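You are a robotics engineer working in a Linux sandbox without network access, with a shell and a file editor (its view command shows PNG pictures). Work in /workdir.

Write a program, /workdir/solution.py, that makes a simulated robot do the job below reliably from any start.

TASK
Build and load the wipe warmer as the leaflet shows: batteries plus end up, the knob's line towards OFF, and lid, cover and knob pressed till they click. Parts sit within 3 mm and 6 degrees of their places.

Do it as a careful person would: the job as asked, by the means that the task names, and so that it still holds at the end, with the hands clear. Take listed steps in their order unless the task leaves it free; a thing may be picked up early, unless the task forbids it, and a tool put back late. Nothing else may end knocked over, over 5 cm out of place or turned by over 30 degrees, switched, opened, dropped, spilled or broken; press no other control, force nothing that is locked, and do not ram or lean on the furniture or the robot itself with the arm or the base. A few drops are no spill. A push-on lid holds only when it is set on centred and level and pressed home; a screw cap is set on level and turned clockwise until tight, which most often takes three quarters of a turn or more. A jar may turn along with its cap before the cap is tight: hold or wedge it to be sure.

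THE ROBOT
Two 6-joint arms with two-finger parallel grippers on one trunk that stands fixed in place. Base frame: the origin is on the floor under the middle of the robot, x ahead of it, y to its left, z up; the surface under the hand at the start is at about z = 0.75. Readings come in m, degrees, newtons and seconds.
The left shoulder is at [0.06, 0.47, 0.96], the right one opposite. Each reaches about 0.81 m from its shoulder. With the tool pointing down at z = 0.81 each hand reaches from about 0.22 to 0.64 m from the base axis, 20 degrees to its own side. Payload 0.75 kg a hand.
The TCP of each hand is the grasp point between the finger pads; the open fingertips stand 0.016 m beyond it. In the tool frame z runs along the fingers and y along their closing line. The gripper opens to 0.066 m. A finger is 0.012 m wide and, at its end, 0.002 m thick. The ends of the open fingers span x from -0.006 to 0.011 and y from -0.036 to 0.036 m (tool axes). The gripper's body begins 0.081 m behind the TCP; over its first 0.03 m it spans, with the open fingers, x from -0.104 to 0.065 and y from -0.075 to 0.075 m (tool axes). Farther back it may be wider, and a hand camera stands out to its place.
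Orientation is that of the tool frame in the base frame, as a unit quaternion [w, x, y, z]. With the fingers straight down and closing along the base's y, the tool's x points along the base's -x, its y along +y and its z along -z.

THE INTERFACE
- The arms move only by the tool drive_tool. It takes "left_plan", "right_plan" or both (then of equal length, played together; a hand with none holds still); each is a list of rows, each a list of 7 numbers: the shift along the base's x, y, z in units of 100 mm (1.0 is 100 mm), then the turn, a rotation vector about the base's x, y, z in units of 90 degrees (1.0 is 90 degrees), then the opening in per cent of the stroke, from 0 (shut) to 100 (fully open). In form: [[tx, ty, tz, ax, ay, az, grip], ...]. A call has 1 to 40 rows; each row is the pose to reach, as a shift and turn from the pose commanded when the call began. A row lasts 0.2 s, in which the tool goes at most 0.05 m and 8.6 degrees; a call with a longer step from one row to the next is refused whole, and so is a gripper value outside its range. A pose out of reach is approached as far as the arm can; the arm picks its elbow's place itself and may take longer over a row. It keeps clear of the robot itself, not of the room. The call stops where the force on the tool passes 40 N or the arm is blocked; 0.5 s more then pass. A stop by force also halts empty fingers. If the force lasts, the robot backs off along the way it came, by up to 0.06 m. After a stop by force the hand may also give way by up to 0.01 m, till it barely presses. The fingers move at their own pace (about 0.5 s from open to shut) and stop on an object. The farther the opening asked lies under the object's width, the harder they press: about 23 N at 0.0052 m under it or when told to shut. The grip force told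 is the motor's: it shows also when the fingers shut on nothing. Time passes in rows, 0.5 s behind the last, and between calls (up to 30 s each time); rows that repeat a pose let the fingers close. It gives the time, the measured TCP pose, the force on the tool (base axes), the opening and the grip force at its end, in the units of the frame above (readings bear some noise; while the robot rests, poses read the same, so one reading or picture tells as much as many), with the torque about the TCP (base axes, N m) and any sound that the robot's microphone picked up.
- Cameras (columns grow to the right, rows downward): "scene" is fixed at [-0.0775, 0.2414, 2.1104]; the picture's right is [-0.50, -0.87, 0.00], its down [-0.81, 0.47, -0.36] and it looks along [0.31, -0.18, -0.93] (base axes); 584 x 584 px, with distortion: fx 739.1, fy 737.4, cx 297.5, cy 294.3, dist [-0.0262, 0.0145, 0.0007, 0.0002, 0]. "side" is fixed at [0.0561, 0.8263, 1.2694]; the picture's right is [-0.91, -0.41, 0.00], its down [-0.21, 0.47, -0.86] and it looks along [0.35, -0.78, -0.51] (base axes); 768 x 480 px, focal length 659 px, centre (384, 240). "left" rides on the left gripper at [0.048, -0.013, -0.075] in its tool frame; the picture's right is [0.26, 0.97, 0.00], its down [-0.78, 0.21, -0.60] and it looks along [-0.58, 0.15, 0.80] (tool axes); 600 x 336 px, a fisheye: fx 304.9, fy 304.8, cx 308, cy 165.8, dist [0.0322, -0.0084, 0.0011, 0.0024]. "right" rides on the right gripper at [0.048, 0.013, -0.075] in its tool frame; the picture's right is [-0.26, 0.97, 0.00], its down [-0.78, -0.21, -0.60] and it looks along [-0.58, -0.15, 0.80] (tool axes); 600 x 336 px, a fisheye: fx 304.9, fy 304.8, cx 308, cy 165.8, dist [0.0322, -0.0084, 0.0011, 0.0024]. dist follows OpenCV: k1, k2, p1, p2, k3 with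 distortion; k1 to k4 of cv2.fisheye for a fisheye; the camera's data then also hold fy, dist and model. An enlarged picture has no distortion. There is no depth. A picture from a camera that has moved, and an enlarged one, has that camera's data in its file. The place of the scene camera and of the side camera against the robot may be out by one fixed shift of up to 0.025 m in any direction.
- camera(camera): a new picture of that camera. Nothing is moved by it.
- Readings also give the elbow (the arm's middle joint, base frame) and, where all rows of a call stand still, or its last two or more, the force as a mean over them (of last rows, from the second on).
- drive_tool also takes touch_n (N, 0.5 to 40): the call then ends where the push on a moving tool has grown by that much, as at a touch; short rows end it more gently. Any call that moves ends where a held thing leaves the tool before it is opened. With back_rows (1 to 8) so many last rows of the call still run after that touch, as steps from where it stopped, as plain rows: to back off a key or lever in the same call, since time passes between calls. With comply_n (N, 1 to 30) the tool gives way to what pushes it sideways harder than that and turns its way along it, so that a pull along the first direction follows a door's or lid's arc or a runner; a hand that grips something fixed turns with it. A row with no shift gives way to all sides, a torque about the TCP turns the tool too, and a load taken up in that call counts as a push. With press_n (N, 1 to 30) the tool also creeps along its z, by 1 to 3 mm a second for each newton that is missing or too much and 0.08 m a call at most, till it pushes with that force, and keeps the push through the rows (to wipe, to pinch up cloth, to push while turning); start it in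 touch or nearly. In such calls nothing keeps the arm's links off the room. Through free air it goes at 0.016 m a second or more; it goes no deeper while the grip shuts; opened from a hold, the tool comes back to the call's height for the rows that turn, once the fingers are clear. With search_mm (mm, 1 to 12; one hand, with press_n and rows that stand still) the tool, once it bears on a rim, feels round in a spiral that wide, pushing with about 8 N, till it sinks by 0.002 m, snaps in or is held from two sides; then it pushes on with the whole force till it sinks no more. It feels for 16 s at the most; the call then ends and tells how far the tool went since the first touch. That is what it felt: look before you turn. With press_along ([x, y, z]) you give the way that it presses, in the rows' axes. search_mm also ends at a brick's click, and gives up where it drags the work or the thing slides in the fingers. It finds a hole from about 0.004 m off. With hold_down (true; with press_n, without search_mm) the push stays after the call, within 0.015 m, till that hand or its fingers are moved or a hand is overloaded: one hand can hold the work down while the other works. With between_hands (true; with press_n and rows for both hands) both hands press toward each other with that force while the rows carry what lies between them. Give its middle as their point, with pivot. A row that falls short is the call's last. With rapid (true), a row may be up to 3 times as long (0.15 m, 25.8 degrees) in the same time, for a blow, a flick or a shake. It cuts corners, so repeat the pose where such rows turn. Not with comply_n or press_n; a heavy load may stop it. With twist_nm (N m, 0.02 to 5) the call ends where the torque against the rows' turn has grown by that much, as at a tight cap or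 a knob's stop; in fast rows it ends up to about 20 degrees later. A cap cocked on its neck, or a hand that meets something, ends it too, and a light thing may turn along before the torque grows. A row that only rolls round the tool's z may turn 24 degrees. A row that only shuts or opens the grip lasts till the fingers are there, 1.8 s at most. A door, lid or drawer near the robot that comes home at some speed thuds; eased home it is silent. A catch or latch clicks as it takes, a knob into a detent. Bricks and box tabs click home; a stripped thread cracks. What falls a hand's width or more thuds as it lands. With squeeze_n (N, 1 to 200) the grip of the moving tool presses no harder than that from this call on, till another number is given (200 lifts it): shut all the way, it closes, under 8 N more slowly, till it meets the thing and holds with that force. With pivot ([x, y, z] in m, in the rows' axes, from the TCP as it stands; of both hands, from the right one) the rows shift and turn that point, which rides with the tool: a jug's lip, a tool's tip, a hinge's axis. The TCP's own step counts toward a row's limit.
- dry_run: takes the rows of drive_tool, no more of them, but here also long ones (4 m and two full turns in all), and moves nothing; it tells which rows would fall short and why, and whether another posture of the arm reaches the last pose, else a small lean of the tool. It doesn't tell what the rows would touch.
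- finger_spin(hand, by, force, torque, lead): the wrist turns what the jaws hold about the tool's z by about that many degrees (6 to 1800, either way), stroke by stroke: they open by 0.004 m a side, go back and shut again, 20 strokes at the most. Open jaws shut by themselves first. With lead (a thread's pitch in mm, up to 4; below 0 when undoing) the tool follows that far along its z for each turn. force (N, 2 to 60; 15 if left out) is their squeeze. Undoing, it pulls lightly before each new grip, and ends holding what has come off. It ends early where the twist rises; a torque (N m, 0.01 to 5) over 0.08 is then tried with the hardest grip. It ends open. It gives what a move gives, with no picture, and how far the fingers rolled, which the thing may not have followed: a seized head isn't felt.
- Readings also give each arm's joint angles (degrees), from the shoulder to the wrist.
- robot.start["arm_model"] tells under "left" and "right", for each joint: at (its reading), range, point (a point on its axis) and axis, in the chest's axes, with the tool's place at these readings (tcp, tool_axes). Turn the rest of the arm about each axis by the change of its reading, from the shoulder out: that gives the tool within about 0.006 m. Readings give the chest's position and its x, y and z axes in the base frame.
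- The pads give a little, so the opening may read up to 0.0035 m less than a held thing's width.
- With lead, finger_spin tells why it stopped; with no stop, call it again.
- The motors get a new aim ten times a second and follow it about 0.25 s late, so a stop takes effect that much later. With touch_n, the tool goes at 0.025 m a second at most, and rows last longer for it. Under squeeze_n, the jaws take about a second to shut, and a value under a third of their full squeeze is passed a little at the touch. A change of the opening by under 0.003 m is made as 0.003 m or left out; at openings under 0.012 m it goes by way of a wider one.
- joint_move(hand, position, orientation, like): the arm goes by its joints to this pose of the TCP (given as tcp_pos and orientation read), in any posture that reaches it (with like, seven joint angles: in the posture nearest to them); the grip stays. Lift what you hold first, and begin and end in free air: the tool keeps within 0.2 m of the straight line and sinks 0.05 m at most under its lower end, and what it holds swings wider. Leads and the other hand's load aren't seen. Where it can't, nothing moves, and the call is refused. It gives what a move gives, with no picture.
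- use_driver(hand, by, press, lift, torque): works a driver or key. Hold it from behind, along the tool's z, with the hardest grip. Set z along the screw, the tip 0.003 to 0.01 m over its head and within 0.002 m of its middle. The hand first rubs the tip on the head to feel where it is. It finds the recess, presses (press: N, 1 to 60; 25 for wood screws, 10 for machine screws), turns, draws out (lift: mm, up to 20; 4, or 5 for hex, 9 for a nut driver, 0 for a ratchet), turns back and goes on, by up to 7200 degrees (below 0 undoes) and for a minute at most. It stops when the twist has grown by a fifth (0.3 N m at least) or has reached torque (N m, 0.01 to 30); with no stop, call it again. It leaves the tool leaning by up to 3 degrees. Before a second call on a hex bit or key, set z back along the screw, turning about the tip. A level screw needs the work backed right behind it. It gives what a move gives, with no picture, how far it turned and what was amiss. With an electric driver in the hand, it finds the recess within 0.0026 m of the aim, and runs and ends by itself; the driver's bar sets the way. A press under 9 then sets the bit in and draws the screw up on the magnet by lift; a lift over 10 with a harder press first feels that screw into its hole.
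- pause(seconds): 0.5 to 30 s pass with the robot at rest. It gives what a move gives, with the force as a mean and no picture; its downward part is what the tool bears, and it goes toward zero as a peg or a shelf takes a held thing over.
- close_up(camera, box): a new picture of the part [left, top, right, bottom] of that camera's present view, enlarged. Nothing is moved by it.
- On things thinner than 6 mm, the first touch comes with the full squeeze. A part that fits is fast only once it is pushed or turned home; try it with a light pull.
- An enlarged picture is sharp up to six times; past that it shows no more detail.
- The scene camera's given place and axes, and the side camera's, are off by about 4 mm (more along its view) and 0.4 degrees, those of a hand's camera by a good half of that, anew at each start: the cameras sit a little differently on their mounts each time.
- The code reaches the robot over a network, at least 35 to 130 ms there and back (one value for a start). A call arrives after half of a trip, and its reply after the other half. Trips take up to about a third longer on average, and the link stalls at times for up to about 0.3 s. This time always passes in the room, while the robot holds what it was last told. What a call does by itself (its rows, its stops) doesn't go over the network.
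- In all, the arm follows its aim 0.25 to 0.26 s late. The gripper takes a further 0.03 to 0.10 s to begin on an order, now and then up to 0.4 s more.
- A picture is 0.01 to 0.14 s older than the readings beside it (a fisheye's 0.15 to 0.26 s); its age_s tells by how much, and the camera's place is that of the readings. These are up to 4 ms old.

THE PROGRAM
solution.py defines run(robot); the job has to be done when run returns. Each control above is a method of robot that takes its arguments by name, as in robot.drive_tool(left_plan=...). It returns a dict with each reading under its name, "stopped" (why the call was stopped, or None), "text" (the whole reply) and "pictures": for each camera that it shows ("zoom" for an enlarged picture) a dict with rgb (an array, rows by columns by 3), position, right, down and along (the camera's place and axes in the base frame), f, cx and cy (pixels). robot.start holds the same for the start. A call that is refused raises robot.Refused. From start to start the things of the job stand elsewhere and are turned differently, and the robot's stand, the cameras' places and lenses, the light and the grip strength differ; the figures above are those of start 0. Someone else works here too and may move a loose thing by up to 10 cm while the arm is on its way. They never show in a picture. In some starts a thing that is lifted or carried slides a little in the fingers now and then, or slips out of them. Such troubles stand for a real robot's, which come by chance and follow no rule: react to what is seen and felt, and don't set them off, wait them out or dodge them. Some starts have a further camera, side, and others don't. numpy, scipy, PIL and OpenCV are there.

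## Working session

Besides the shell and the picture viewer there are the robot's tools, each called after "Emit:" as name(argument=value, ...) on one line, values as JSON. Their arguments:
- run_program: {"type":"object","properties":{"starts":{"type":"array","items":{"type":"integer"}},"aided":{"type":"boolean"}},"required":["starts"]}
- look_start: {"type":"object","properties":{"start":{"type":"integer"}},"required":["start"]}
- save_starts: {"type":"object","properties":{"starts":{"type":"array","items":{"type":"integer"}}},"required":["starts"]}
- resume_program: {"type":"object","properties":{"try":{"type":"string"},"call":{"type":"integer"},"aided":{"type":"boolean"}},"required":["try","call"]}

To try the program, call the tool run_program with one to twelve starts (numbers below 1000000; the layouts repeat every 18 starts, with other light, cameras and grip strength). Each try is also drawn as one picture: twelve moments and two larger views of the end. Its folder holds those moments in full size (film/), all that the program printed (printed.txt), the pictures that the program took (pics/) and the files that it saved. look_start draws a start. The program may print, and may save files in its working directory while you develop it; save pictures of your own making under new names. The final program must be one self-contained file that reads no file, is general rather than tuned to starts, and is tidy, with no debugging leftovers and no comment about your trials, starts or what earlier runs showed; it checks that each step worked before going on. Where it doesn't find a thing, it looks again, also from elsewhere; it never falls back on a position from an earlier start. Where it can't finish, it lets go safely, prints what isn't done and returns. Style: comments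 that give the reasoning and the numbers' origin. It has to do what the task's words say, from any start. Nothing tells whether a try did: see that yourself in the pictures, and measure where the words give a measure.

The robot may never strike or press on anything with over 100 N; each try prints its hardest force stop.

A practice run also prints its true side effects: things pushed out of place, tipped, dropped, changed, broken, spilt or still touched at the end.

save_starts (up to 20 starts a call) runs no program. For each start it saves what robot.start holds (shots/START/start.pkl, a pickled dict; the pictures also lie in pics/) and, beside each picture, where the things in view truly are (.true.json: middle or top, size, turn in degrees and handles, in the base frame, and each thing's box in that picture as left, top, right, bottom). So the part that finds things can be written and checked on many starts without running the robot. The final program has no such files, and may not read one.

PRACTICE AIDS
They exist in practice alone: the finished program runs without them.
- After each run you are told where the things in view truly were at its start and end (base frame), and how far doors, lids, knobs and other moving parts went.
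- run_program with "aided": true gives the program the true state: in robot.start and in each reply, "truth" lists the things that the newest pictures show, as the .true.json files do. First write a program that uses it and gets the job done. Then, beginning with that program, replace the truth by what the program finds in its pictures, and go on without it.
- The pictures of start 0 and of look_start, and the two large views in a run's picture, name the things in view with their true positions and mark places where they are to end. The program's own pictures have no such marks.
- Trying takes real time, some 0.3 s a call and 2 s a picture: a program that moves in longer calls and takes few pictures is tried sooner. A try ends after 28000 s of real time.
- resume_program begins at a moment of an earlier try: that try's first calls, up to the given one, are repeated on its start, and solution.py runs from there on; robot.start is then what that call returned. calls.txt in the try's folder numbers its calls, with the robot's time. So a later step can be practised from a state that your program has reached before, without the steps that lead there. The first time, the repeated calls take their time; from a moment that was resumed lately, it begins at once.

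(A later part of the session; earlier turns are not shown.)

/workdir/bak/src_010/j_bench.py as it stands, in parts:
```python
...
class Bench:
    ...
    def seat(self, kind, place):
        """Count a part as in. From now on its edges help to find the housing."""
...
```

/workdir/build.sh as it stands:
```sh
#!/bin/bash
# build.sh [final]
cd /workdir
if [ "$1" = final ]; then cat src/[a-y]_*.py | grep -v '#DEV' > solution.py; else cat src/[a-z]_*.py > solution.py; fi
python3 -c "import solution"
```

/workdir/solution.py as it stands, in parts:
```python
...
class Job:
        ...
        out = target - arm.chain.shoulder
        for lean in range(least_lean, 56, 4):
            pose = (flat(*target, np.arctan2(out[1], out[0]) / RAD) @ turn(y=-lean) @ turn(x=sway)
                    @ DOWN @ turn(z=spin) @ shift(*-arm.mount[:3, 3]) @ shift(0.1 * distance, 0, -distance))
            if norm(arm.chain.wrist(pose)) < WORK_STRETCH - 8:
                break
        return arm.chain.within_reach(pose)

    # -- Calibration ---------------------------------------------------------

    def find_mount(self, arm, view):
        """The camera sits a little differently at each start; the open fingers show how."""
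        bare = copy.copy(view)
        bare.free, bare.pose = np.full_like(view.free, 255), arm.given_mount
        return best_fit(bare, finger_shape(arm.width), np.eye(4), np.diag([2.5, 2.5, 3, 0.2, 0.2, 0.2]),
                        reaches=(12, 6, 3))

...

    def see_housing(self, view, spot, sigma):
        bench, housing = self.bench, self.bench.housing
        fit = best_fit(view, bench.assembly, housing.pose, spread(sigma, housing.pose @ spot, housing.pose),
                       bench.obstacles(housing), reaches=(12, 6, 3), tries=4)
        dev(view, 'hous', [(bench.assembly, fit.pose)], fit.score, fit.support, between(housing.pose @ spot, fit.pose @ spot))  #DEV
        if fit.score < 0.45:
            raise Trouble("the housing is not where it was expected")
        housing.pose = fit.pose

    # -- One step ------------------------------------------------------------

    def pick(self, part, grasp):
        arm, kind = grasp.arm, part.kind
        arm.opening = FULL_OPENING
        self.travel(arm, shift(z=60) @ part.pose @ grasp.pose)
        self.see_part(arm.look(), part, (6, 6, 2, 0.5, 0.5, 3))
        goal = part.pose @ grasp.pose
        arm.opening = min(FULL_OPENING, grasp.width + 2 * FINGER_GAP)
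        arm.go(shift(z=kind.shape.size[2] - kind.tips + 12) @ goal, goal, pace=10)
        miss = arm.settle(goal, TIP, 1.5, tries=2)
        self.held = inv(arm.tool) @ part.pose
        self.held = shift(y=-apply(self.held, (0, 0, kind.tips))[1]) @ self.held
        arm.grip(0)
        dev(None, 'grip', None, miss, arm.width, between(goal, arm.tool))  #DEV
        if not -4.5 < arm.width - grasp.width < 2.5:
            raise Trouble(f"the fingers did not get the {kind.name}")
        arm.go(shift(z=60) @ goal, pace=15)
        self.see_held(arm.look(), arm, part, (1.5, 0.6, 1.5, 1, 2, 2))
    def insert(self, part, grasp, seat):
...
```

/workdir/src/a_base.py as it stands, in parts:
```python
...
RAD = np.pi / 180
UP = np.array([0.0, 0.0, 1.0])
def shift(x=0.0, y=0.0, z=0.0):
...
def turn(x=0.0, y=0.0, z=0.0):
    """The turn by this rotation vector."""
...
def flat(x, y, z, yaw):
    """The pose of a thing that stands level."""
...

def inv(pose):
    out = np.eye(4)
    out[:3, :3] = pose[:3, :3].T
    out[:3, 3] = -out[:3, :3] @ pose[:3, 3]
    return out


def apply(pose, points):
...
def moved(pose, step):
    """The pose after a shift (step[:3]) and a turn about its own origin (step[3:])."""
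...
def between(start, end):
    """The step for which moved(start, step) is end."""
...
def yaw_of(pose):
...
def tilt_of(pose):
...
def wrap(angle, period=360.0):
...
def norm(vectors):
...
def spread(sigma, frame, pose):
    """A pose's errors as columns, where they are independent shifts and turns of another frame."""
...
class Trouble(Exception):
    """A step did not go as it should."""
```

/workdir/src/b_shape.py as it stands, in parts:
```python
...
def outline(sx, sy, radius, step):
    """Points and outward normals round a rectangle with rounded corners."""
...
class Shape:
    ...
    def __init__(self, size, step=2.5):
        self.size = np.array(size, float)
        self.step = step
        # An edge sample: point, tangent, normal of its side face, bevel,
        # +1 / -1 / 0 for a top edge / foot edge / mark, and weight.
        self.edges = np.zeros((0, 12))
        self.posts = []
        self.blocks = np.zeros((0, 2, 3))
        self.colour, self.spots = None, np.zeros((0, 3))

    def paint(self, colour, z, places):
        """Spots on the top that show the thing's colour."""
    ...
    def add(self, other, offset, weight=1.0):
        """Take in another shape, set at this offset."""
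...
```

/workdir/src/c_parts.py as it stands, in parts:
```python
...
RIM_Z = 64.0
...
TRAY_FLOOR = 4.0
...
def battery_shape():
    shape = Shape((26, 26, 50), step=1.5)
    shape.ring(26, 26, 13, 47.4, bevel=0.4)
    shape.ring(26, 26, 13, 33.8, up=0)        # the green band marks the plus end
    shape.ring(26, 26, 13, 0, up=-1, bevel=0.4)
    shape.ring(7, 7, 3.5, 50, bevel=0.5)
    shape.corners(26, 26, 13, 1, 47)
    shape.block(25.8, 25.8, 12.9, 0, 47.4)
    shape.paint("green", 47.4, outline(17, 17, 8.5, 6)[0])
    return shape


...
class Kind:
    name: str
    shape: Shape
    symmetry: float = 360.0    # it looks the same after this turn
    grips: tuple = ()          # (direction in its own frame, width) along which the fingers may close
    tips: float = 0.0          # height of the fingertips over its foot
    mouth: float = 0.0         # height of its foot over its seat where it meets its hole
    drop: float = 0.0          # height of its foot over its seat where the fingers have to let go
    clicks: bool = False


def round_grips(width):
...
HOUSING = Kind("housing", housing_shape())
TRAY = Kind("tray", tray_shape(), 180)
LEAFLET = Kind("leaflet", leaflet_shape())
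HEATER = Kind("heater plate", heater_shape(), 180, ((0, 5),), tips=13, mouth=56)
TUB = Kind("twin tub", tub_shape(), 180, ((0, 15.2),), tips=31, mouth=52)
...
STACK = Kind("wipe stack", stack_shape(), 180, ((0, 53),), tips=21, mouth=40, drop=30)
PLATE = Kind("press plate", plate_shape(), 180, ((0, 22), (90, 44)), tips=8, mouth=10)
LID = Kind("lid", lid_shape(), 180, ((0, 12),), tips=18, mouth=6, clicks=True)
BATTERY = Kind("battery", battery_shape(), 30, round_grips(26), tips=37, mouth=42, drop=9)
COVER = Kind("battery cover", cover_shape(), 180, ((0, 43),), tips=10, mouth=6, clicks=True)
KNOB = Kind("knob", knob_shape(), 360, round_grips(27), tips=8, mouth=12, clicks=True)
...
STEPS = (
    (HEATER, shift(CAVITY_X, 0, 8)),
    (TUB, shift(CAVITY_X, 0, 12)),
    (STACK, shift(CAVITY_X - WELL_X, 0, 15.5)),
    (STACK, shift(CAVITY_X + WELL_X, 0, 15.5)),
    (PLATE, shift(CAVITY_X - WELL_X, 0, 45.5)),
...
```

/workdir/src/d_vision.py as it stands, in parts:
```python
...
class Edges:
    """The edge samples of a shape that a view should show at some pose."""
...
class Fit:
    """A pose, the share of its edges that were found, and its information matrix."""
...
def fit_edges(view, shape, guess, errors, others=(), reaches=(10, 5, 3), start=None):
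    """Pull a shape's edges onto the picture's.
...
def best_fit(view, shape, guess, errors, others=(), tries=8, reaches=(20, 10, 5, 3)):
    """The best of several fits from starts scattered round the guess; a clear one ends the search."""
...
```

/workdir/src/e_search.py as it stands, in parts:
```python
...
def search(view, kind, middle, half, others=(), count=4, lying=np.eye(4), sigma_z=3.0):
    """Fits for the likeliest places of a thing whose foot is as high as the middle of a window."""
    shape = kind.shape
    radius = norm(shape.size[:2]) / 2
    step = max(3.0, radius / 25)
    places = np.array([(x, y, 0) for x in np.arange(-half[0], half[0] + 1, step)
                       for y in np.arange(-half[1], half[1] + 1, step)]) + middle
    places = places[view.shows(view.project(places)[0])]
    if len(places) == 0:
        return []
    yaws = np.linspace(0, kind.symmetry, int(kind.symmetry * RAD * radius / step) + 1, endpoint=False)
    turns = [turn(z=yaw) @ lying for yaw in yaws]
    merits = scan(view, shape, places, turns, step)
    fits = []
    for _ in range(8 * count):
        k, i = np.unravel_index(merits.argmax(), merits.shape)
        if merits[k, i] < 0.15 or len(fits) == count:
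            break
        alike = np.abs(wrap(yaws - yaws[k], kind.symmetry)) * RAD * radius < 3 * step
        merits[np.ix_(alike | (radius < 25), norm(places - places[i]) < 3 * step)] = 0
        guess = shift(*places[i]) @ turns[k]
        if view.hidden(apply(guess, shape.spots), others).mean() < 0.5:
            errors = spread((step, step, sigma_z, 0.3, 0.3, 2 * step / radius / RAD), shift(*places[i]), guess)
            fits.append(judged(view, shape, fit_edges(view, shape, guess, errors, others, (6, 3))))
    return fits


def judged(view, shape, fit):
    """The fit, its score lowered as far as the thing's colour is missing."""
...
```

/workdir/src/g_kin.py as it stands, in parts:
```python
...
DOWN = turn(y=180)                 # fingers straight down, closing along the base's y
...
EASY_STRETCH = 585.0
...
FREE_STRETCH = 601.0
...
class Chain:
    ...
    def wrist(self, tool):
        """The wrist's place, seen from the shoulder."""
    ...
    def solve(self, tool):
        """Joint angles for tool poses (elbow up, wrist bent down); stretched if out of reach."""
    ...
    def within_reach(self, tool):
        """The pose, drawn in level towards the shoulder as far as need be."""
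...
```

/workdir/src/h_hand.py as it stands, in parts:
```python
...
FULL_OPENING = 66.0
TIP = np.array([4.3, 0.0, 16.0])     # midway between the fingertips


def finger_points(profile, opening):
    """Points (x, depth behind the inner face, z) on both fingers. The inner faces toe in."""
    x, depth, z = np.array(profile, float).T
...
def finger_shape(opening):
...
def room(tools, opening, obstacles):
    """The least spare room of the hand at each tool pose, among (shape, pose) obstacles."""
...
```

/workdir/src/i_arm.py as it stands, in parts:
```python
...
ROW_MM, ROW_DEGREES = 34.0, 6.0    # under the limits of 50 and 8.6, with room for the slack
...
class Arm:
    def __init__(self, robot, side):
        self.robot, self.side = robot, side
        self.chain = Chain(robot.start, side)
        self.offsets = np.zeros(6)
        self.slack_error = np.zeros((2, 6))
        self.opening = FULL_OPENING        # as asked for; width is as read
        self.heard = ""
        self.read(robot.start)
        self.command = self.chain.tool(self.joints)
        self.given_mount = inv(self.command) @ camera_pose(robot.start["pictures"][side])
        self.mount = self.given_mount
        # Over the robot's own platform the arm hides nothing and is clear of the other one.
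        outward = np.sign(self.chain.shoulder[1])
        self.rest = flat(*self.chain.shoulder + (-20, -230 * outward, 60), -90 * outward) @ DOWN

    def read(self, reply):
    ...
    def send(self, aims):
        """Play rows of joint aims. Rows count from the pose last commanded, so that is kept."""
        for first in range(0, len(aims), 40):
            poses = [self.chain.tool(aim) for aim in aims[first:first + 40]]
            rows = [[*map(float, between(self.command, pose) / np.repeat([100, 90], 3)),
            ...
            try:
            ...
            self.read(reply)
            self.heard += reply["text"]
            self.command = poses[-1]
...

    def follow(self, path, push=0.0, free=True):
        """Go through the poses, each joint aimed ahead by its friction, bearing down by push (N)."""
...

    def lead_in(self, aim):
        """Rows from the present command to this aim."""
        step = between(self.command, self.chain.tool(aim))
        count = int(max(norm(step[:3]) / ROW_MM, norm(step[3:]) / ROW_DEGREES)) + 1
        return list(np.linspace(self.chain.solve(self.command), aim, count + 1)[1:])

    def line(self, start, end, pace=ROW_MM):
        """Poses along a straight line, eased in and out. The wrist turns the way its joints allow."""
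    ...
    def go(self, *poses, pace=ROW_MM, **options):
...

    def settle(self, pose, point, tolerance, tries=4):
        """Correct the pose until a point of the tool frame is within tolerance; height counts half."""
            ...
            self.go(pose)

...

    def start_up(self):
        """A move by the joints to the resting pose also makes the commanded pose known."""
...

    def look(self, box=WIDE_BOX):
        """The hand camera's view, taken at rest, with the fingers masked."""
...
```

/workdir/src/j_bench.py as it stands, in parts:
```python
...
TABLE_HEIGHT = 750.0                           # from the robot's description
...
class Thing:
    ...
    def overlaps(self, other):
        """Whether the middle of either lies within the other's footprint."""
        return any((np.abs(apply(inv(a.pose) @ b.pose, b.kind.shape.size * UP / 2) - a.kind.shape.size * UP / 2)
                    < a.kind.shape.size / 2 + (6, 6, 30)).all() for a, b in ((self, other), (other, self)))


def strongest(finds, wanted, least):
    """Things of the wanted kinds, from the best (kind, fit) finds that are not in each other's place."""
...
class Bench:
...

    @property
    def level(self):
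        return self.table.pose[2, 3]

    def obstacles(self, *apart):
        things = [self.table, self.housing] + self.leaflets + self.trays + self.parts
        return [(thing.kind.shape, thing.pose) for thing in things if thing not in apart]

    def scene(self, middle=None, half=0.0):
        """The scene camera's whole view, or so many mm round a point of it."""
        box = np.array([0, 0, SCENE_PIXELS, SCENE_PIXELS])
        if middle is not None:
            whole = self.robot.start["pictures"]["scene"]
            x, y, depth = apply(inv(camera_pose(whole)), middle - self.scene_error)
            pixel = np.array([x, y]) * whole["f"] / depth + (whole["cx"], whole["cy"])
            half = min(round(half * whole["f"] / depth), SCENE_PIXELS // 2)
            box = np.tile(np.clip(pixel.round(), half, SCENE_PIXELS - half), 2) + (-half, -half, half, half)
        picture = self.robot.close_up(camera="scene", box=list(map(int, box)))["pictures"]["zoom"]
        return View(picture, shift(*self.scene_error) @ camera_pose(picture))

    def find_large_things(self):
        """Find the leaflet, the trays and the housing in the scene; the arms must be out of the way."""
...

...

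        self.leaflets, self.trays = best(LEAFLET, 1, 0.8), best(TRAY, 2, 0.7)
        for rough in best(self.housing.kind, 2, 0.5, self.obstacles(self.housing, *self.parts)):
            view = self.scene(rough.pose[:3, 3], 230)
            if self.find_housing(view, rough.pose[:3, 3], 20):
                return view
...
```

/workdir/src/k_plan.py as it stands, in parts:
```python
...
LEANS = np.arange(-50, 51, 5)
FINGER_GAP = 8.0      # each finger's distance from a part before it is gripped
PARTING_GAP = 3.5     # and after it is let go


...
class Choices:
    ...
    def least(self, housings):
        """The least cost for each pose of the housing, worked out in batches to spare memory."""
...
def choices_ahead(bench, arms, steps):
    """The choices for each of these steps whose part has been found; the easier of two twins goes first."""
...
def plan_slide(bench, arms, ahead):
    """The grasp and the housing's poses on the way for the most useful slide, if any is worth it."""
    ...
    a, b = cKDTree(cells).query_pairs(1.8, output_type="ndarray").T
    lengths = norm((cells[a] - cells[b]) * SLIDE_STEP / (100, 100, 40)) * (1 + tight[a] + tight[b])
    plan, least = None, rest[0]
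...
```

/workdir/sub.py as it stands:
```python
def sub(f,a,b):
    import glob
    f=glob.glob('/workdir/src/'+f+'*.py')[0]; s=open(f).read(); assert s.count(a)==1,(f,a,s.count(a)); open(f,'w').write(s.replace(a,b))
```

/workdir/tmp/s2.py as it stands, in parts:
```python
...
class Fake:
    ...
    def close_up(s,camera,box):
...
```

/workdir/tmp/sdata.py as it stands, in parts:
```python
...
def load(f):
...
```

```bash
cd /workdir && export OMP_NUM_THREADS=1 && python3 - <<'E'
from sub import sub
sub('k_','SLIDE_STEP / (100, 100, 40)','SLIDE_STEP / (80, 80, 15)')
sub('c_','''    shape.paint("green", 47.4, outline(17, 17, 8.5, 6)[0])''','''    shape.paint("green", 42, outline(16, 16, 8, 6)[0])''')
sub('c_','''    clicks: bool = False
''','''    clicks: bool = False
    toppled: tuple = ()        # how else it may lie after a fall, and still be picked up
''')
sub('c_','tips=37, mouth=42, drop=9)','tips=37, mouth=42, drop=9,\n               toppled=(shift(y=25, z=13) @ turn(x=90),))')
sub('e_','''    yaws = np.linspace(0, kind.symmetry, int(kind.symmetry * RAD * radius / step) + 1, endpoint=False)''','''    period = kind.symmetry if tilt_of(lying) < 1 else 360
    yaws = np.linspace(0, period, int(period * RAD * radius / step) + 1, endpoint=False)''')
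sub('e_','wrap(yaws - yaws[k], kind.symmetry)','wrap(yaws - yaws[k], period)')
open('src/e_search.py','a').write('''

def hunt(view, kind, middle, half, others, heights=(0,)):
    """Like search, for a part that was moved or has fallen, and so may lie askew or on something."""
    fits = []
    for height, lying in product(heights, (np.eye(4),) + kind.toppled):
        for rough in search(view, kind, middle + height * UP, (half, half), others, 3, lying):
            errors = spread((2, 2, 5, 7, 7, 3), shift(*apply(rough.pose, kind.shape.middle)), rough.pose)
            fit = best_fit(view, kind.shape, rough.pose, errors, others, reaches=(8, 5, 3))
            fits.append(judged(view, kind.shape, fit))
    return fits
''')
sub('b_','''        self.step = step
''','''        self.middle = self.size * UP / 2
        self.step = step
''')
sub('i_','''        outward = np.sign(self.chain.shoulder[1])
        self.rest = flat(*self.chain.shoulder + (-20, -230 * outward, 60), -90 * outward) @ DOWN
''','''        # The way there leads through the gate, round the arm's own base.
        inward = -np.sign(self.chain.shoulder[1])
        self.rest = flat(*self.chain.shoulder + (-80, 225 * inward, 60), 110 * inward) @ DOWN
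        self.gate = flat(*self.chain.shoulder + (190, 215 * inward, 40), 48 * inward) @ DOWN
''')
sub('i_','''    def lead_in(self, aim):
        """Rows from the present command to this aim."""
        step = between(self.command, self.chain.tool(aim))
        count = int(max(norm(step[:3]) / ROW_MM, norm(step[3:]) / ROW_DEGREES)) + 1''','''    def haul(self, goal):
        """Drag a load. The soft joints pull only by trailing their aims, so most of that lead is kept."""
        lead = self.chain.solve(self.command) - self.joints
        self.send(self.lead_in(self.chain.solve(self.chain.within_reach(goal)) - self.offsets + 0.85 * lead, 7))

    def lead_in(self, aim, pace=ROW_MM):
        """Rows from the present command to this aim."""
        step = between(self.command, self.chain.tool(aim))
        count = int(max(norm(step[:3]) / pace, norm(step[3:]) / ROW_DEGREES)) + 1''')
sub('i_','''    def settle(self''','''    @property
    def parked(self):
        return norm(between(self.tool, self.rest)[:3]) < 80

    def raised(self, pose, level):
        """The pose with its fingertips brought up to a level, as a list; empty if they are there already."""
        rise = level - apply(pose, TIP)[2]
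        return [shift(z=rise) @ pose] if rise > 4 else []

    def travel(self, goal, level):
        """Up to a level, across and down."""
        first = [self.gate] if self.parked else self.raised(self.tool, level)
        self.go(*first, *self.raised(goal, level), goal)

    def park(self, level):
        if not self.parked:
            self.go(*self.raised(self.tool, level), self.gate, self.rest)

    def settle(self''')
sub('i_','''    def start_up(self):''','''    def seize(self, goal, width, depth):
        """Come down the last so many mm with the fingers either side of a thing, and grip it."""
        self.opening = min(FULL_OPENING, width + 2 * FINGER_GAP)
        self.go(shift(z=depth + 12) @ goal, goal, pace=10)
        if self.settle(goal, TIP, 1.5, tries=2) > 3.5:
            raise Trouble("the fingers did not get to their place")
        self.grip(0)
        if not self.holds(width):
            raise Trouble(f"the fingers closed to {self.width:.1f} mm, not to {width:.1f}")

    def holds(self, width):
        """The pads give by up to 3.5 mm."""
        return self.opening == 0 and -3.6 < self.width - width < 2.5

    def release(self, rise):
        """Take the load off, open a little and go up."""
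        self.follow([self.tool] * 2, free=False)
        self.grip(self.width + 1.5 + 2 * PARTING_GAP)
        self.go(shift(z=rise) @ self.tool, pace=10)

    def press(self, pushes, enough):
        """Bear down harder and harder until enough() is true; tell whether it came true."""
        for push in pushes:
            if enough():
                break
            try:
                self.follow([self.tool] * 3, push=push, free=False)
            except Trouble:
                break
            dev(None, 'push', None, push, self.force, self.width)  #DEV
        return enough()

    def clicked(self):
        return any(sound in self.heard for sound in ("click", "snap"))

    def start_up(self):''')
sub('i_','''self.heard += reply["text"]''','''self.heard += "".join(line for line in reply["text"].splitlines() if line.startswith("heard"))''')
sub('k_','''FINGER_GAP = 8.0      # each finger's distance from a part before it is gripped
PARTING_GAP = 3.5     # and after it is let go
''','')
sub('h_','''# midway between the fingertips
''','''# midway between the fingertips
TIP_WIDTH = 9.4
FINGER_GAP = 8.0                     # each finger's distance from a thing before it is gripped
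PARTING_GAP = 3.5                    # and after it is let go
''')
sub('j_','''        return any((np.abs(apply(inv(a.pose) @ b.pose, b.kind.shape.size * UP / 2) - a.kind.shape.size * UP / 2)
                    < a.kind.shape.size / 2 + (6, 6, 30)).all() for a, b in ((self, other), (other, self)))''','''        return any((np.abs(apply(inv(a.pose) @ b.pose, b.kind.shape.middle) - a.kind.shape.middle)
                    < a.kind.shape.size / 2 + (6, 6, 30)).all() for a, b in ((self, other), (other, self)))''')
sub('j_','''    def obstacles(self''','''    @property
    def clear(self):
        """A level at which fingertips pass over everything; the lid's handle, the highest, ends at 90."""
        return self.level + 108

    def obstacles(self''')
open('src/j_bench.py','a').write('''
    def see_housing(self, view, spot, sigma):
        """Bring the housing's pose up to date from a hand's view; sigma is its doubt about a spot of it."""
        housing = self.housing
        for wider, tries in ((1, 4), (4, 20)):
            errors = spread(np.multiply(sigma, (wider, wider, 1, 1, 1, wider)),
                            housing.pose @ shift(*spot), housing.pose)
            fit = best_fit(view, housing.kind.shape, housing.pose, errors, self.obstacles(housing), tries, (12, 6, 3))
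            dev(view, 'hous', [(housing.kind.shape, fit.pose)], fit.score, fit.support, between(housing.pose @ shift(*spot), fit.pose @ shift(*spot)))  #DEV
            if fit.score > 0.65:
                housing.pose = fit.pose
                return
        raise Trouble("the housing is not where it was expected")

    def see_part(self, view, part):
        """Bring a loose part's pose up to date from a hand's view, also if it was moved by 10 cm."""
        shape, others = part.kind.shape, self.obstacles(part)
        errors = spread((6, 6, 2, 0.7, 0.7, 3), shift(*apply(part.pose, shape.middle)), part.pose)
        fit = judged(view, shape, best_fit(view, shape, part.pose, errors, others, tries=12))
        if fit.score < 0.78:
            fits = hunt(view, part.kind, np.append(part.pose[:2, 3], self.level + TRAY_FLOOR), 120, others)
            fit = max([fit] + [fit for fit in fits if fit.support > 30], key=lambda fit: fit.score)
        dev(view, 'part', [(shape, fit.pose)], fit.score, fit.support, between(part.pose, fit.pose))  #DEV
        if fit.score < 0.7:
            raise Trouble(f"the {part.kind.name} is not where it was expected")
        part.pose = fit.pose
''')
E
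cat > src/l_calibrate.py <<'E'


# ----------------------------------------------------------------------------
# Calibration. The hands truly lie up to 6 degrees from where they are read,
# differently at each start. One offset for each joint explains that to about
# 0.3 mm, and a few views of the housing from different postures give them.
# ----------------------------------------------------------------------------

# Distance, spin, sway and least lean of the views; the last two are spares.
CALIBRATION_VIEWS = ((260, 0, 0, 0), (230, 65, 12, 0), (250, 10, 0, 28), (210, -65, -12, 0),
                     (280, -25, 8, 12), (240, 30, -8, 16))


def viewpoint(arm, target, distance, spin=0.0, sway=0.0, least_lean=0):
    """A pose from which the hand camera sees the target clear of the fingers."""
    out = target - arm.chain.shoulder
    for lean in range(least_lean, 56, 4):
        pose = (flat(*target, np.arctan2(out[1], out[0]) / RAD) @ turn(y=-lean) @ turn(x=sway)
                @ DOWN @ turn(z=spin) @ shift(*-arm.mount[:3, 3]) @ shift(0.1 * distance, 0, -distance))
        if norm(arm.chain.wrist(pose)) < EASY_STRETCH:
            break
    return arm.chain.within_reach(pose)


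class Calibration:
    def __init__(self, bench, arms):
        self.bench, self.arms = bench, arms
        self.surveyed = levelled(bench.housing.pose, TABLE_HEIGHT)
        self.sightings = []       # arm, joint readings, the camera's pose as it was believed, and fit
        self.worst = 0.0          # the largest miss left, in standard deviations

    def measure(self, arm):
        housing, shape = self.bench.housing, self.bench.housing.kind.shape
        fingers, seen = [], 0
        for posture in CALIBRATION_VIEWS:
            arm.travel(viewpoint(arm, apply(housing.pose, RIM_Z * UP), *posture), self.bench.clear)
            view = arm.look()
            fingers.append(self.find_fingers(arm, view))
            errors = spread((8, 8, 6, 2, 2, 2) if seen else (20, 20, 8, 4, 4, 4), view.pose, housing.pose)
            fit = best_fit(view, shape, housing.pose, errors, tries=40, reaches=(24, 12, 6, 3))
            dev(view, 'cal', [(shape, fit.pose)], fit.score, fit.support, fingers[-1][:3])  #DEV
            if fit.score > 0.7:
                self.sightings.append((arm, arm.joints, view.pose, fit))
                arm.mount = inv(moved(np.eye(4), np.median(fingers, axis=0))) @ arm.given_mount
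                self.adjust()
                seen += 1
            if seen == 4:
                return
        raise Trouble(f"the {arm.side} hand's camera did not find the housing")

    @staticmethod
    def find_fingers(arm, view):
        """How far the open fingers seem out of place, which tells how the camera sits on its mount."""
        bare = copy.copy(view)
        bare.free, bare.pose = np.full_like(view.free, 255), arm.given_mount
        errors = np.diag([2.5, 2.5, 3, 0.2, 0.2, 0.2])
        return between(np.eye(4), best_fit(bare, finger_shape(arm.width), np.eye(4), errors, reaches=(12, 6, 3)).pose)

    def adjust(self):
        """Find the joint offsets and the housing's pose that explain all sightings best."""
        sigma = np.array([1, 1, 1.5, 4, 3, 4] * 2 + [20, 20, 2, 1])
        floor = np.diag([0.3, 0.3, 0.4, 0.12, 0.12, 0.12]) ** 2      # no fit is better than the shapes
        scales = [np.linalg.cholesky(np.linalg.inv(np.linalg.inv(fit.information + 1e-4 * np.eye(6)) + floor)).T
                  for *_, fit in self.sightings]

        def unpack(values):
            values = values * sigma
            housing = moved(self.surveyed, np.insert(values[12:], 3, (0, 0)))
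            return dict(zip(self.arms, (values[:6], values[6:12]))), housing

        def misses(values):
            offsets, housing = unpack(values)
            rows = [values]
            for scale, (arm, joints, believed, fit) in zip(scales, self.sightings):
                camera = arm.chain.tool(joints + offsets[arm]) @ arm.mount
                rows.append(scale @ between(fit.pose, believed @ inv(camera) @ housing))
            return np.concatenate(rows)

        result = least_squares(misses, np.zeros(len(sigma)), max_nfev=8)
        offsets, self.bench.housing.pose = unpack(result.x)
        for arm in self.arms:
            arm.offsets = offsets[arm]
        self.worst = norm(result.fun[len(sigma):].reshape(-1, 6)).max()
E
cat > src/m_transfer.py <<'E'


# ----------------------------------------------------------------------------
# One part's way from where it lies to its seat.
# ----------------------------------------------------------------------------

CLICK_PUSHES = (10, 16, 22, 27, 32)      # N; a catch takes 2 to 25, and the robot stops at 40


class Transfer:
    def __init__(self, bench, part, grasp, seat):
        self.bench, self.part, self.grasp = bench, part, grasp
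        self.arm, self.kind = grasp.arm, part.kind
        self.seat = seat @ turn(z=grasp.twist)
        self.origin = part.pose
        self.held = inv(grasp.pose)       # the part in the tool frame

    def approach(self):
        """Look at the part from just above; tell whether it lies as the grasp was planned for."""
        arm, part = self.arm, self.part
        arm.opening = FULL_OPENING
        arm.travel(shift(z=60) @ part.pose @ self.grasp.pose, self.bench.clear)
        self.bench.see_part(arm.look(), part)
        change, self.origin = between(self.origin, part.pose), part.pose
        return norm(change[:3]) < 15 and norm(change[3:]) < 12

    def take(self):
        arm, kind = self.arm, self.kind
        goal = self.part.pose @ self.grasp.pose
        arm.seize(goal, self.grasp.width, kind.shape.size[2] - kind.tips)
        arm.go(shift(z=60) @ goal, pace=15)
        self.see_held(arm.look(), (1.5, 0.6, 1.5, 1, 2, 2))

    def see_held(self, view, sigma):
        """Find the part in the fingers. It can slide and swing between them, so if need be look wider."""
        tool = self.arm.tool
        guess, best = tool @ self.held, Fit(self.part.pose)
        for doubt, tries in ((sigma, 4), ((5, 0.6, 5, 1, 10, 3), 24)):
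            fit = best_fit(view, self.kind.shape, guess, spread(doubt, tool @ shift(*TIP), guess),
                           tries=tries, reaches=(12, 6, 3))
            best = fit if fit.score > best.score + 0.03 else best
            if best.score > 0.8:
                break
        dev(view, 'held', [(self.kind.shape, best.pose)], best.score, best.support, between(self.held, inv(tool) @ best.pose), self.arm.width)  #DEV
        if best.score < 0.6 or not self.arm.holds(self.grasp.width):
            raise Trouble(f"the {self.kind.name} is not in the fingers as it should be")
        self.part.pose, self.held = best.pose, inv(tool) @ best.pose

    def over(self, height, aside=(0, 0)):
        """The tool's pose that holds the part so high over its seat."""
        return self.bench.housing.pose @ self.seat @ shift(*aside, height) @ inv(self.held)

    def height(self, point=None):
        """How high the part's foot, or another point of the tool frame, is over the seat."""
        point = self.held[:3, 3] if point is None else point
        return apply(inv(self.bench.housing.pose @ self.seat) @ self.arm.tool, point)[2]

    def aim(self, gap, sigma):
        """One picture shows both part and housing, so the arm's errors drop out."""
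        arm, mouth = self.arm, self.kind.mouth
        view = arm.look()
        self.see_held(view, (0.6, 0.3, 0.6, 0.4, 0.8, 0.8))
        self.bench.see_housing(view, apply(self.seat, mouth * UP), sigma)
        if (norm(arm.chain.wrist(self.over(mouth + 4))) > FREE_STRETCH
                or room(self.over(self.kind.drop), arm.width, self.bench.obstacles(self.part)) <= -0.5):
            raise Trouble(f"the {self.kind.name} can't be set in as it is held")
        arm.go(self.over(mouth + gap), pace=6)

    def enter(self):
        """Get the part's foot into its hole.

        The play is about 1 mm, as large as the joints' stick and slip. So the
        part is set down lightly, and if it stays on the rim it is lifted and
        set down again, each time a little farther out along a spiral.
        """
        arm, mouth = self.arm, self.kind.mouth
        arm.travel(self.over(mouth + 24), self.bench.clear + self.kind.tips)
        self.aim(9, (3, 3, 2, 0.5, 0.5, 1))
        arm.heard = ""
        for hop in range(9):
            if hop % 3 == 0:
                self.aim(5, (1, 1, 1, 0.3, 0.3, 0.4))
            aside = 0.7 * np.sqrt(max(0, hop - 1)) * np.array([np.cos(2.4 * hop), np.sin(2.4 * hop)])
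            arm.settle(self.over(mouth + 4, aside), self.held[:3, 3], 1.0)
            arm.go(self.over(mouth - 6, aside), pace=2.5, free=False)
            dev(None, 'hop', None, hop, (inv(self.bench.housing.pose @ self.seat) @ arm.tool @ self.held)[:3, 3] - mouth * UP, arm.force, truth(self.kind))  #DEV
            if self.height() < mouth - 2.7:
                return
            arm.go(self.over(mouth + 6), pace=4)
        raise Trouble(f"the {self.kind.name} stays on the rim of its place")

    def lower(self):
        arm, kind = self.arm, self.kind
        arm.go(self.over(kind.drop or -3), pace=5, free=False)
        dev(None, 'down', None, self.height(), arm.force, truth(kind))  #DEV
        if not arm.press((6, 12), lambda: self.height() < kind.drop + 3.5):
            raise Trouble(f"the {kind.name} sticks {self.height():.0f} mm over its seat")
        if kind.clicks:
            arm.press(CLICK_PUSHES, arm.clicked)
        arm.release(kind.shape.size[2] - kind.tips + 12)

    def press_home(self):
        """Shut fingertips press on the part's top, until it clicks or is felt to be down."""
        arm, kind = self.arm, self.kind
        top, upright = kind.shape.size[2], arm.tool
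        corner = TIP - (np.clip(5 * upright[2, 0], -1, 1) * TIP_WIDTH / 2, 0, 0)    # the lower one, if it leans

        def at(height):
            spot = apply(self.bench.housing.pose @ self.seat, (top + height) * UP)
            return shift(*spot - apply(upright, corner)) @ upright

        def down():
            return self.height(corner) < top + 2.5

        arm.grip(0)
        arm.go(at(kind.drop + 6), at(-2.5), pace=5, free=False)
        dev(None, 'tamp', None, self.height(corner) - top, arm.force, truth(kind))  #DEV
        home = arm.press(CLICK_PUSHES, arm.clicked) if kind.clicks else arm.press((6, 12, 20), down)
        arm.go(at(kind.drop + 15), pace=12)
        if not home:
            raise Trouble(f"the {kind.name} does not go home")

    def inspect(self):
        """Look whether the part sits in its place now that the hand is off it."""
        arm, bench, shape = self.arm, self.bench, self.kind.shape
        arm.go(*arm.raised(arm.tool, bench.clear + 10) or [arm.tool])
        arm.grip(FULL_OPENING)
        view = arm.look()
        self.part.pose = bench.housing.pose @ self.seat
        bench.see_housing(view, apply(self.seat, shape.middle), (2, 2, 2, 0.5, 0.5, 1))
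        if not bench.sits(view, self.part, self.seat):
            raise Trouble(f"the {self.kind.name} does not sit in its place")

    def put_back(self):
        """Lay a part that is still in the fingers down where it came from."""
        arm = self.arm
        if arm.opening == 0 and arm.width > 1.5:
            tool = self.origin @ self.grasp.pose
            edges = self.kind.shape.edges[:, :3]
            sunk = apply(self.origin, edges)[:, 2].min() - apply(tool @ self.held, edges)[:, 2].min()
            arm.go(*arm.raised(arm.tool, self.bench.clear) or [arm.tool], pace=8, free=False)
            arm.travel(shift(z=sunk + 25) @ tool, self.bench.clear + self.kind.tips + sunk)
            arm.go(shift(z=sunk) @ tool, pace=5, free=False)
            arm.release(40)

    def complete(self):
        self.take()
        self.enter()
        self.lower()
        if self.kind.drop or self.kind.clicks and not self.arm.clicked():
            self.press_home()
        self.inspect()


def slide_housing(bench, grasp, path):
    """Drag the housing along the path, watching how it trails the hand."""
    arm, housing = grasp.arm, bench.housing
    spot = apply(grasp.pose, TIP)
    arm.opening = FULL_OPENING
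    arm.travel(shift(z=60) @ housing.pose @ grasp.pose, bench.clear)
    bench.see_housing(arm.look(), spot, (3, 3, 2, 0.5, 0.5, 1))
    arm.seize(housing.pose @ grasp.pose, grasp.width, 14)
    grip = inv(levelled(housing.pose, bench.level)) @ arm.tool
    lag = 0.0

    def leading(angle):
        return shift(*spot) @ turn(z=angle) @ shift(*-spot) @ grip

    for number, goal in enumerate(path, 1):
        goal = levelled(goal, bench.level)
        for _ in range(6):
            miss = between(housing.pose, goal)
            if norm(miss[[0, 1, 5]] * (1, 1, 2)) < (5 if number == len(path) else 18):
                break
            arm.haul(goal @ leading(lag))
            housing.pose = levelled(arm.tool @ inv(leading(lag)), housing.pose[2, 3])
            bench.see_housing(arm.look(), spot, (2, 2, 2, 1, 1, 6))
            lag = np.clip(yaw_of(inv(housing.pose) @ arm.tool @ inv(grip)), -35, 35)
            dev(None, 'haul', None, number, between(housing.pose, goal)[[0, 1, 5]], lag, arm.width, arm.force, between(arm.chain.tool(arm.joints), arm.command), truth(HOUSING))  #DEV
        else:
            break
    arm.go(levelled(housing.pose, bench.level) @ grip, pace=8, free=False)
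    arm.release(60)
    arm.grip(FULL_OPENING)
    bench.see_housing(arm.look(), spot, (3, 3, 2, 1, 1, 3))
E
cat > src/p_job.py <<'E'


# ----------------------------------------------------------------------------
# The job.
# ----------------------------------------------------------------------------

ATTEMPTS = 5          # for each step
EASY_COST = 2.5       # for a step that costs no more, sliding the housing is not thought about


class Job:
    def __init__(self, robot):
        self.arms = [Arm(robot, "left"), Arm(robot, "right")]
        self.bench = Bench(robot)
        self.steps = list(STEPS)      # those still to do

    def park(self, but=None):
        for arm in self.arms:
            if arm is not but:
                arm.park(self.bench.clear)

    def let_go(self):
        """Free the hands from whatever they are at, and take them away."""
        for arm in self.arms:
            for _ in range(3):
                try:
                    if arm.opening == 0 and not arm.parked:
                        arm.release(20)
                    arm.park(self.bench.clear)
                    break
                except Trouble as trouble:
                    print(f"While withdrawing the {arm.side} hand: {trouble}")

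    def calibrate(self):
        bench = self.bench
        bench.find_large_things()
        before = bench.housing.pose
        calibration = Calibration(bench, self.arms)
        for arm in self.arms:
            calibration.measure(arm)
            self.park()
        by_hands = bench.housing.pose
        dev(None, 'calibrated', None, calibration.worst, self.arms[0].offsets, self.arms[1].offsets, between(before, by_hands))  #DEV
        # All this holds only if the housing stood still meanwhile.
        view = bench.scene(before[:3, 3], 230)
        after = fit_edges(view, bench.housing.kind.shape, before, np.diag([3, 3, 0.3, 0.1, 0.1, 1]))
        if calibration.worst > 15 or after.score < 0.7 or norm(between(before, after.pose)) > 3:
            raise Trouble("the views of the housing do not agree")
        error = by_hands[:3, 3] - before[:3, 3]
        bench.scene_error += error
        bench.housing.pose, bench.table.pose[2, 3] = by_hands, by_hands[2, 3]
        for thing in bench.leaflets + bench.trays:
            thing.pose = levelled(shift(*error) @ thing.pose, bench.level)

    # -- Finding the parts ---------------------------------------------------

    def missing(self):
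        kinds = [kind for kind, _ in self.steps]
        for part in self.bench.parts:
            kinds.remove(part.kind)
        return kinds

    def hand_view(self, target, distance, spin=0.0):
        arm = min(self.arms, key=lambda arm: norm(target - arm.chain.shoulder))
        self.park(but=arm)
        arm.opening = FULL_OPENING
        arm.travel(viewpoint(arm, target, distance, spin), self.bench.clear)
        return arm.look()

    def further_views(self):
        """Views in which to hunt for a part, each with the middle of its ground: all the table, then by hand."""
        bench = self.bench
        trays = [tray.pose[:3, 3] for tray in bench.trays]
        grid = [bench.table.pose[:3, 3] + (x, y, 0) for x in (-130, 150) for y in (0, -380, 380)]
        for middle in trays + grid:
            yield bench.scene(middle, 260), middle
        for middle in trays + grid[:3]:
            yield self.hand_view(middle, 330), middle

    def find_parts(self):
        bench = self.bench
        bench.parts = []
        wanted, finds = self.missing(), []
        for tray in bench.trays:
            finds += bench.find_parts(bench.scene(tray.pose[:3, 3], 230), tray.pose[:3, 3], wanted)
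        bench.parts = strongest(finds, wanted, 0.72)
        dev(None, 'found', None, [k.name for k in self.missing()], min((f.score for k, f in finds if any(f.pose is p.pose for p in bench.parts)), default=0), len(bench.trays), len(bench.leaflets))  #DEV
        views = self.further_views()
        while self.missing() and (seen := next(views, None)):
            view, middle = seen
            finds = [(kind, fit) for kind in dict.fromkeys(self.missing())
                     for fit in hunt(view, kind, middle + TRAY_FLOOR * UP, 220, bench.obstacles())
                     if not any(map(Thing(kind, fit.pose).overlaps, bench.parts + [bench.housing]))]
            bench.parts += strongest(finds, self.missing(), 0.72)
            dev(view, 'hunt', [(k.shape, f.pose) for k, f in finds], [round(f.score, 2) for k, f in finds])  #DEV

    # -- The steps -----------------------------------------------------------

    def choose(self, whim):
        """The part and the grasp for the next step; the housing is slid first where that pays."""
        bench, kind = self.bench, self.steps[0][0]
        for slides_left in (2, 1, 0):
            bench.housing.pose = levelled(bench.housing.pose, bench.level)
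            ahead = choices_ahead(bench, self.arms, self.steps)
            if not ahead or ahead[0].part.kind is not kind:
                raise Trouble(f"no {kind.name} was found")
            # The lid covers the housing's walls, so before it goes on all later steps count.
            costs = [choices.least(bench.housing.pose[None])[0] for choices in (ahead if kind is LID else ahead[:1])]
            plan = slides_left and max(costs) > EASY_COST and plan_slide(bench, self.arms, ahead)
            if not plan:
                break
            dev(None, '== slide', None, plan[0].arm.side, apply(plan[0].pose, TIP), 180 - tilt_of(plan[0].pose), between(bench.housing.pose, plan[1][-1]))  #DEV
            self.park(but=plan[0].arm)
            slide_housing(bench, *plan)
        grasp = ahead[0].best(bench.housing.pose, whim)
        dev(None, '=====', None, kind.name, grasp.arm.side, grasp.cost, 180 - tilt_of(grasp.pose), grasp.width)  #DEV
        if np.isinf(grasp.cost):
            raise Trouble(f"neither arm can bring the {kind.name} to its place")
        return ahead[0].part, grasp

    def step(self, attempt):
        bench, (kind, seat) = self.bench, self.steps[0]
        if attempt:
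            bench.find_large_things()
        if attempt or not bench.parts:
            self.find_parts()
        for _ in range(3):
            transfer = Transfer(bench, *self.choose(max(0, attempt - 1)), seat)
            self.park(but=transfer.arm)
            if transfer.approach():
                break
        try:
            transfer.complete()
        except Trouble:
            transfer.put_back()
            raise
        bench.parts.remove(transfer.part)
        bench.housing.kind.shape.add(kind.shape, seat[:3, 3], 1.0 if kind.clicks else 0.4)
        self.steps.pop(0)

    def persist(self, title, action):
        """Try until the action works; after a failure the hands withdraw and everything is looked at anew."""
        for attempt in range(ATTEMPTS):
            try:
                action(attempt)
                return True
            except Trouble as trouble:
                print(f"{title}, attempt {attempt + 1}: {trouble}")
                self.let_go()
        return False

    def do(self):
        for arm in self.arms:
            arm.start_up()
        going = self.persist("Calibration", lambda attempt: self.calibrate())
        while going and self.steps:
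            going = self.persist(self.steps[0][0].name.capitalize(), self.step)
        self.let_go()
        if self.steps:
            print("Not done, these are not in:", ", ".join(kind.name for kind, _ in self.steps))
        else:
            print("The wipe warmer is built and loaded.")


def run(robot):
    robot = Spy(robot)  #DEV
    Job(robot).do()
    finale(robot)  #DEV
E
python3 - <<'E'
from sub import sub
sub('a_','''def inv(pose):''','''def levelled(pose, z):
    return flat(*pose[:2, 3], z, yaw_of(pose))


def inv(pose):''')
open('src/j_bench.py','a').write('''
    def sits(self, view, part, seat):
        """Whether the view shows the part in its seat. One picture tells height poorly; that is felt."""
        shape, pose = part.kind.shape, self.housing.pose @ seat
        errors = spread((1, 1, 2, 1, 1, 3), pose @ shift(z=shape.size[2]), pose)
        fit = judged(view, shape, fit_edges(view, shape, pose, errors, self.obstacles(part), (7, 4, 3)))
        miss = between(pose @ shift(z=shape.size[2]), fit.pose @ shift(z=shape.size[2]))
        dev(view, 'sits', [(shape, fit.pose)], fit.score, fit.support, miss, truth(part.kind))  #DEV
        return fit.score > 0.55 and norm(miss[:2]) < 3 and miss[2] < 4.5 and norm(miss[3:]) < 6
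''')
sub('j_','''        self.leaflets, self.trays = best(LEAFLET, 1, 0.8), best(TRAY, 2, 0.7)
''','''        self.leaflets, self.trays = best(LEAFLET, 1, 0.8), best(TRAY, 2, 0.7)
        for thing in self.leaflets + self.trays:
            thing.pose = levelled(thing.pose, self.level)
''')
E
cat > src/z_dev.py <<'E'


import pickle, time, builtins
np.set_printoptions(precision=1, suppress=True, linewidth=250, legacy='1.25') if np.__version__>='2' else np.set_printoptions(precision=1, suppress=True, linewidth=250)
NM={'warmer housing':HOUSING,'heater plate':HEATER,'twin tub':TUB,'wipe stack':STACK,'press plate':PLATE,'warmer lid':LID,'battery':BATTERY,'battery cover':COVER,'heat knob':KNOB,'parts tray':TRAY,'wipe warmer leaflet':LEAFLET}
DEV={'n':0,'t':0,'truth':{},'calls':0,'pics':0,'t0':time.time()}
def log(*a): builtins.print(*a,file=open('log.txt','a'))
def print(*a,**k):
    builtins.print(*a,**k)
    if DEV['calls']: log('PRINT',*a)
def tpose(t): return flat(t['centre'][0]*1e3,t['centre'][1]*1e3,t['foot_top_z'][0]*1e3,t['yaw'])@shift(y=-96*('leaflet' in t['name']))
class Spy:
    def __init__(s,r): s.r=r; s.start=r.start; s.Refused=r.Refused
    def __getattr__(s,name):
        def call(**kw):
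            r=getattr(s.r,name)(**kw); DEV['calls']+=1; DEV['t']=r.get('t',DEV['t']); DEV['pics']+=name in('close_up','camera')
            if r.get('truth'): DEV['truth']=r['truth']
            extra=[x for x in r['text'].split('\n') if x and not x.startswith(('left_','right_','left joints','right joints','chest','t:','stops so far'))]
            if extra and name not in('close_up','camera'): log('   !!',DEV['calls'],extra)
            return r
        return call
def truth(kind):
    T=DEV['truth']; H=[t for t in T if t['name']=='warmer housing']; P=[t for t in T if NM.get(t['name']) is kind]
    if not H or not P: return ''
    if kind is HOUSING: return 'T%s %s %s'%(H[0]['centre'],H[0]['yaw'],H[0]['tilt'])
    out=[np.r_[(inv(tpose(H[0]))@tpose(t))[:3,3],wrap(t['yaw']-H[0]['yaw']),t['tilt']] for t in P]
    return 'T'+' '.join(str(o) for o in out if norm(o[:2])<130)
def dev(view,tag,items,*info):
    name=''
    if view is not None:
        DEV['n']+=1; name='v%03d'%DEV['n']
        im=view.rgb[...,::-1].copy(); im[view.free==0,0]=90
        for s,p in items:
            for q in Edges(view,s,p).pixel: cv2.circle(im,tuple((q*16).astype(int)),10,(0,0,255),-1,cv2.LINE_AA,4)
        cv2.putText(im,name+tag,(5,20),0,.6,(0,255,255),2); cv2.imwrite(f'{name}_{tag}.jpg',im)
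        pickle.dump((name,tag,DEV['calls'],view.pose,cv2.imencode('.png',view.free)[1],[p for s,p in items]),open('views.pkl','ab'))
    log(' '.join(' '.join(['c%d'%DEV['calls'],'%.0fs'%DEV['t'],name,tag]+[('%.2f'%v if isinstance(v,(float,np.floating)) else str(v)) for v in info]).split()))
def finale(robot):
    robot.close_up(camera='scene',box=[146,146,438,438]); log('real',time.time()-DEV['t0'])
E
./build.sh
```

```text
(no output)
```

Emit:
run_program(starts=[50,44], aided=true)

```text
start 50: the program ran to its end; ended at 280 s after 121 calls; force stops 0; side effects: none; picture: runs/012_start50/film.png
truly, at the start (base frame, m): warmer housing middle [0.528, -0.046, 0.788], turned -98.0 degrees; heater plate middle [0.489, 0.31, 0.767], turned -103.0 degrees; twin tub middle [0.628, 0.306, 0.776], turned 163.0 degrees; wipe stack middle [0.459, 0.181, 0.769], turned -103.0 degrees; press plate middle [0.346, -0.399, 0.761], turned -103.0 degrees; wipe stack middle [0.595, 0.149, 0.769], turned -103.0 degrees; press plate middle [0.483, -0.43, 0.761], turned -103.0 degrees; battery middle [0.353, -0.208, 0.779], turned -103.0 degrees; battery middle [0.417, -0.222, 0.779], turned -103.0 degrees; warmer lid middle [0.515, -0.297, 0.77], turned -103.0 degrees; battery cover middle [0.369, -0.275, 0.764], turned -103.0 degrees; heat knob middle [0.355, -0.336, 0.763], turned -103.0 degrees; parts tray middle [0.434, -0.328, 0.757], turned -103.0 degrees
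truly, at the end (base frame, m): warmer housing middle [0.422, -0.025, 0.788], turned -95.0 degrees; heater plate middle [0.426, 0.012, 0.771], turned -95.0 degrees; twin tub middle [0.628, 0.306, 0.776], turned 163.0 degrees; wipe stack middle [0.459, 0.181, 0.769], turned -103.0 degrees; press plate middle [0.346, -0.399, 0.761], turned -103.0 degrees; wipe stack middle [0.595, 0.149, 0.769], turned -103.0 degrees; press plate middle [0.483, -0.43, 0.761], turned -103.0 degrees; battery middle [0.353, -0.208, 0.779], turned -103.0 degrees; battery middle [0.417, -0.222, 0.779], turned -103.0 degrees; warmer lid middle [0.515, -0.297, 0.77], turned -103.0 degrees; battery cover middle [0.369, -0.275, 0.764], turned -103.0 degrees; heat knob middle [0.355, -0.336, 0.763], turned -103.0 degrees
truly, parts that move: yellow bottle lid turns from 0 (shut) to 150 (open) degrees: -0 at the start, -0 to -0 on the way, -0 at the end; cream bottle lid turns from 0 (shut) to 150 (open) degrees: -0 at the start, -0 to -0 on the way, -0 at the end
Heater plate, attempt 1: the housing is not where it was expected
Twin tub, attempt 1: neither arm can bring the twin tub to its place
Twin tub, attempt 2: neither arm can bring the twin tub to its place
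Twin tub, attempt 3: neither arm can bring the twin tub to its place
Twin tub, attempt 4: neither arm can bring the twin tub to its place
Twin tub, attempt 5: neither arm can bring the twin tub to its place
Not done, these are not in: twin tub, wipe stack, wipe stack, press plate, press plate, lid, battery, battery, battery cover, knob

start 44: the program ran to its end; ended at 619 s after 257 calls; force stops 0; side effects: none; picture: runs/012_start44/film.png
truly, at the start (base frame, m): warmer housing middle [0.41, 0.105, 0.788], turned 88.0 degrees; heater plate middle [0.31, 0.468, 0.767], turned -79.0 degrees; twin tub middle [0.447, 0.495, 0.776], turned -79.0 degrees; wipe stack middle [0.335, 0.338, 0.769], turned -79.0 degrees; press plate middle [0.433, -0.281, 0.761], turned -80.0 degrees; wipe stack middle [0.472, 0.365, 0.769], turned -79.0 degrees; press plate middle [0.571, -0.255, 0.761], turned -80.0 degrees; battery middle [0.365, -0.102, 0.779], turned -80.0 degrees; battery middle [0.428, -0.09, 0.779], turned -80.0 degrees; warmer lid middle [0.548, -0.121, 0.77], turned -80.0 degrees; battery cover middle [0.405, -0.158, 0.764], turned -80.0 degrees; heat knob middle [0.417, -0.22, 0.763], turned -80.0 degrees; parts tray middle [0.486, -0.181, 0.757], turned -80.0 degrees; parts tray middle [0.388, 0.432, 0.757], turned -79.0 degrees; wipe warmer leaflet middle [0.69, 0.185, 0.883], turned -79.0 degrees
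truly, at the end (base frame, m): warmer housing middle [0.406, 0.114, 0.788], turned 100.0 degrees; heater plate middle [0.411, 0.078, 0.771], turned -80.0 degrees; twin tub middle [0.413, 0.076, 0.784], turned -80.0 degrees; wipe stack middle [0.406, 0.112, 0.781], turned -80.0 degrees; press plate middle [0.407, 0.112, 0.803], turned 100.0 degrees; wipe stack middle [0.418, 0.042, 0.781], turned -80.0 degrees; press plate middle [0.419, 0.042, 0.803], turned -80.0 degrees; battery middle [0.365, -0.102, 0.779], turned -80.0 degrees; battery middle [0.428, -0.09, 0.779], turned -80.0 degrees; warmer lid middle [0.548, -0.121, 0.77], turned -80.0 degrees; battery cover middle [0.405, -0.158, 0.764], turned -80.0 degrees; heat knob middle [0.417, -0.22, 0.763], turned -80.0 degrees
truly, parts that move: yellow bottle lid turns from 0 (shut) to 150 (open) degrees: -0 at the start, -0 to -0 on the way, -0 at the end; cream bottle lid turns from 0 (shut) to 150 (open) degrees: -0 at the start, -0 to -0 on the way, -0 at the end
Press plate, attempt 1: the fingers closed to 0.0 mm, not to 44.0
Lid, attempt 1: the housing is not where it was expected
Lid, attempt 2: the housing is not where it was expected
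Lid, attempt 3: the housing is not where it was expected
Lid, attempt 4: the housing is not where it was expected
Lid, attempt 5: the housing is not where it was expected
Not done, these are not in: lid, battery, battery, battery cover, knob
```

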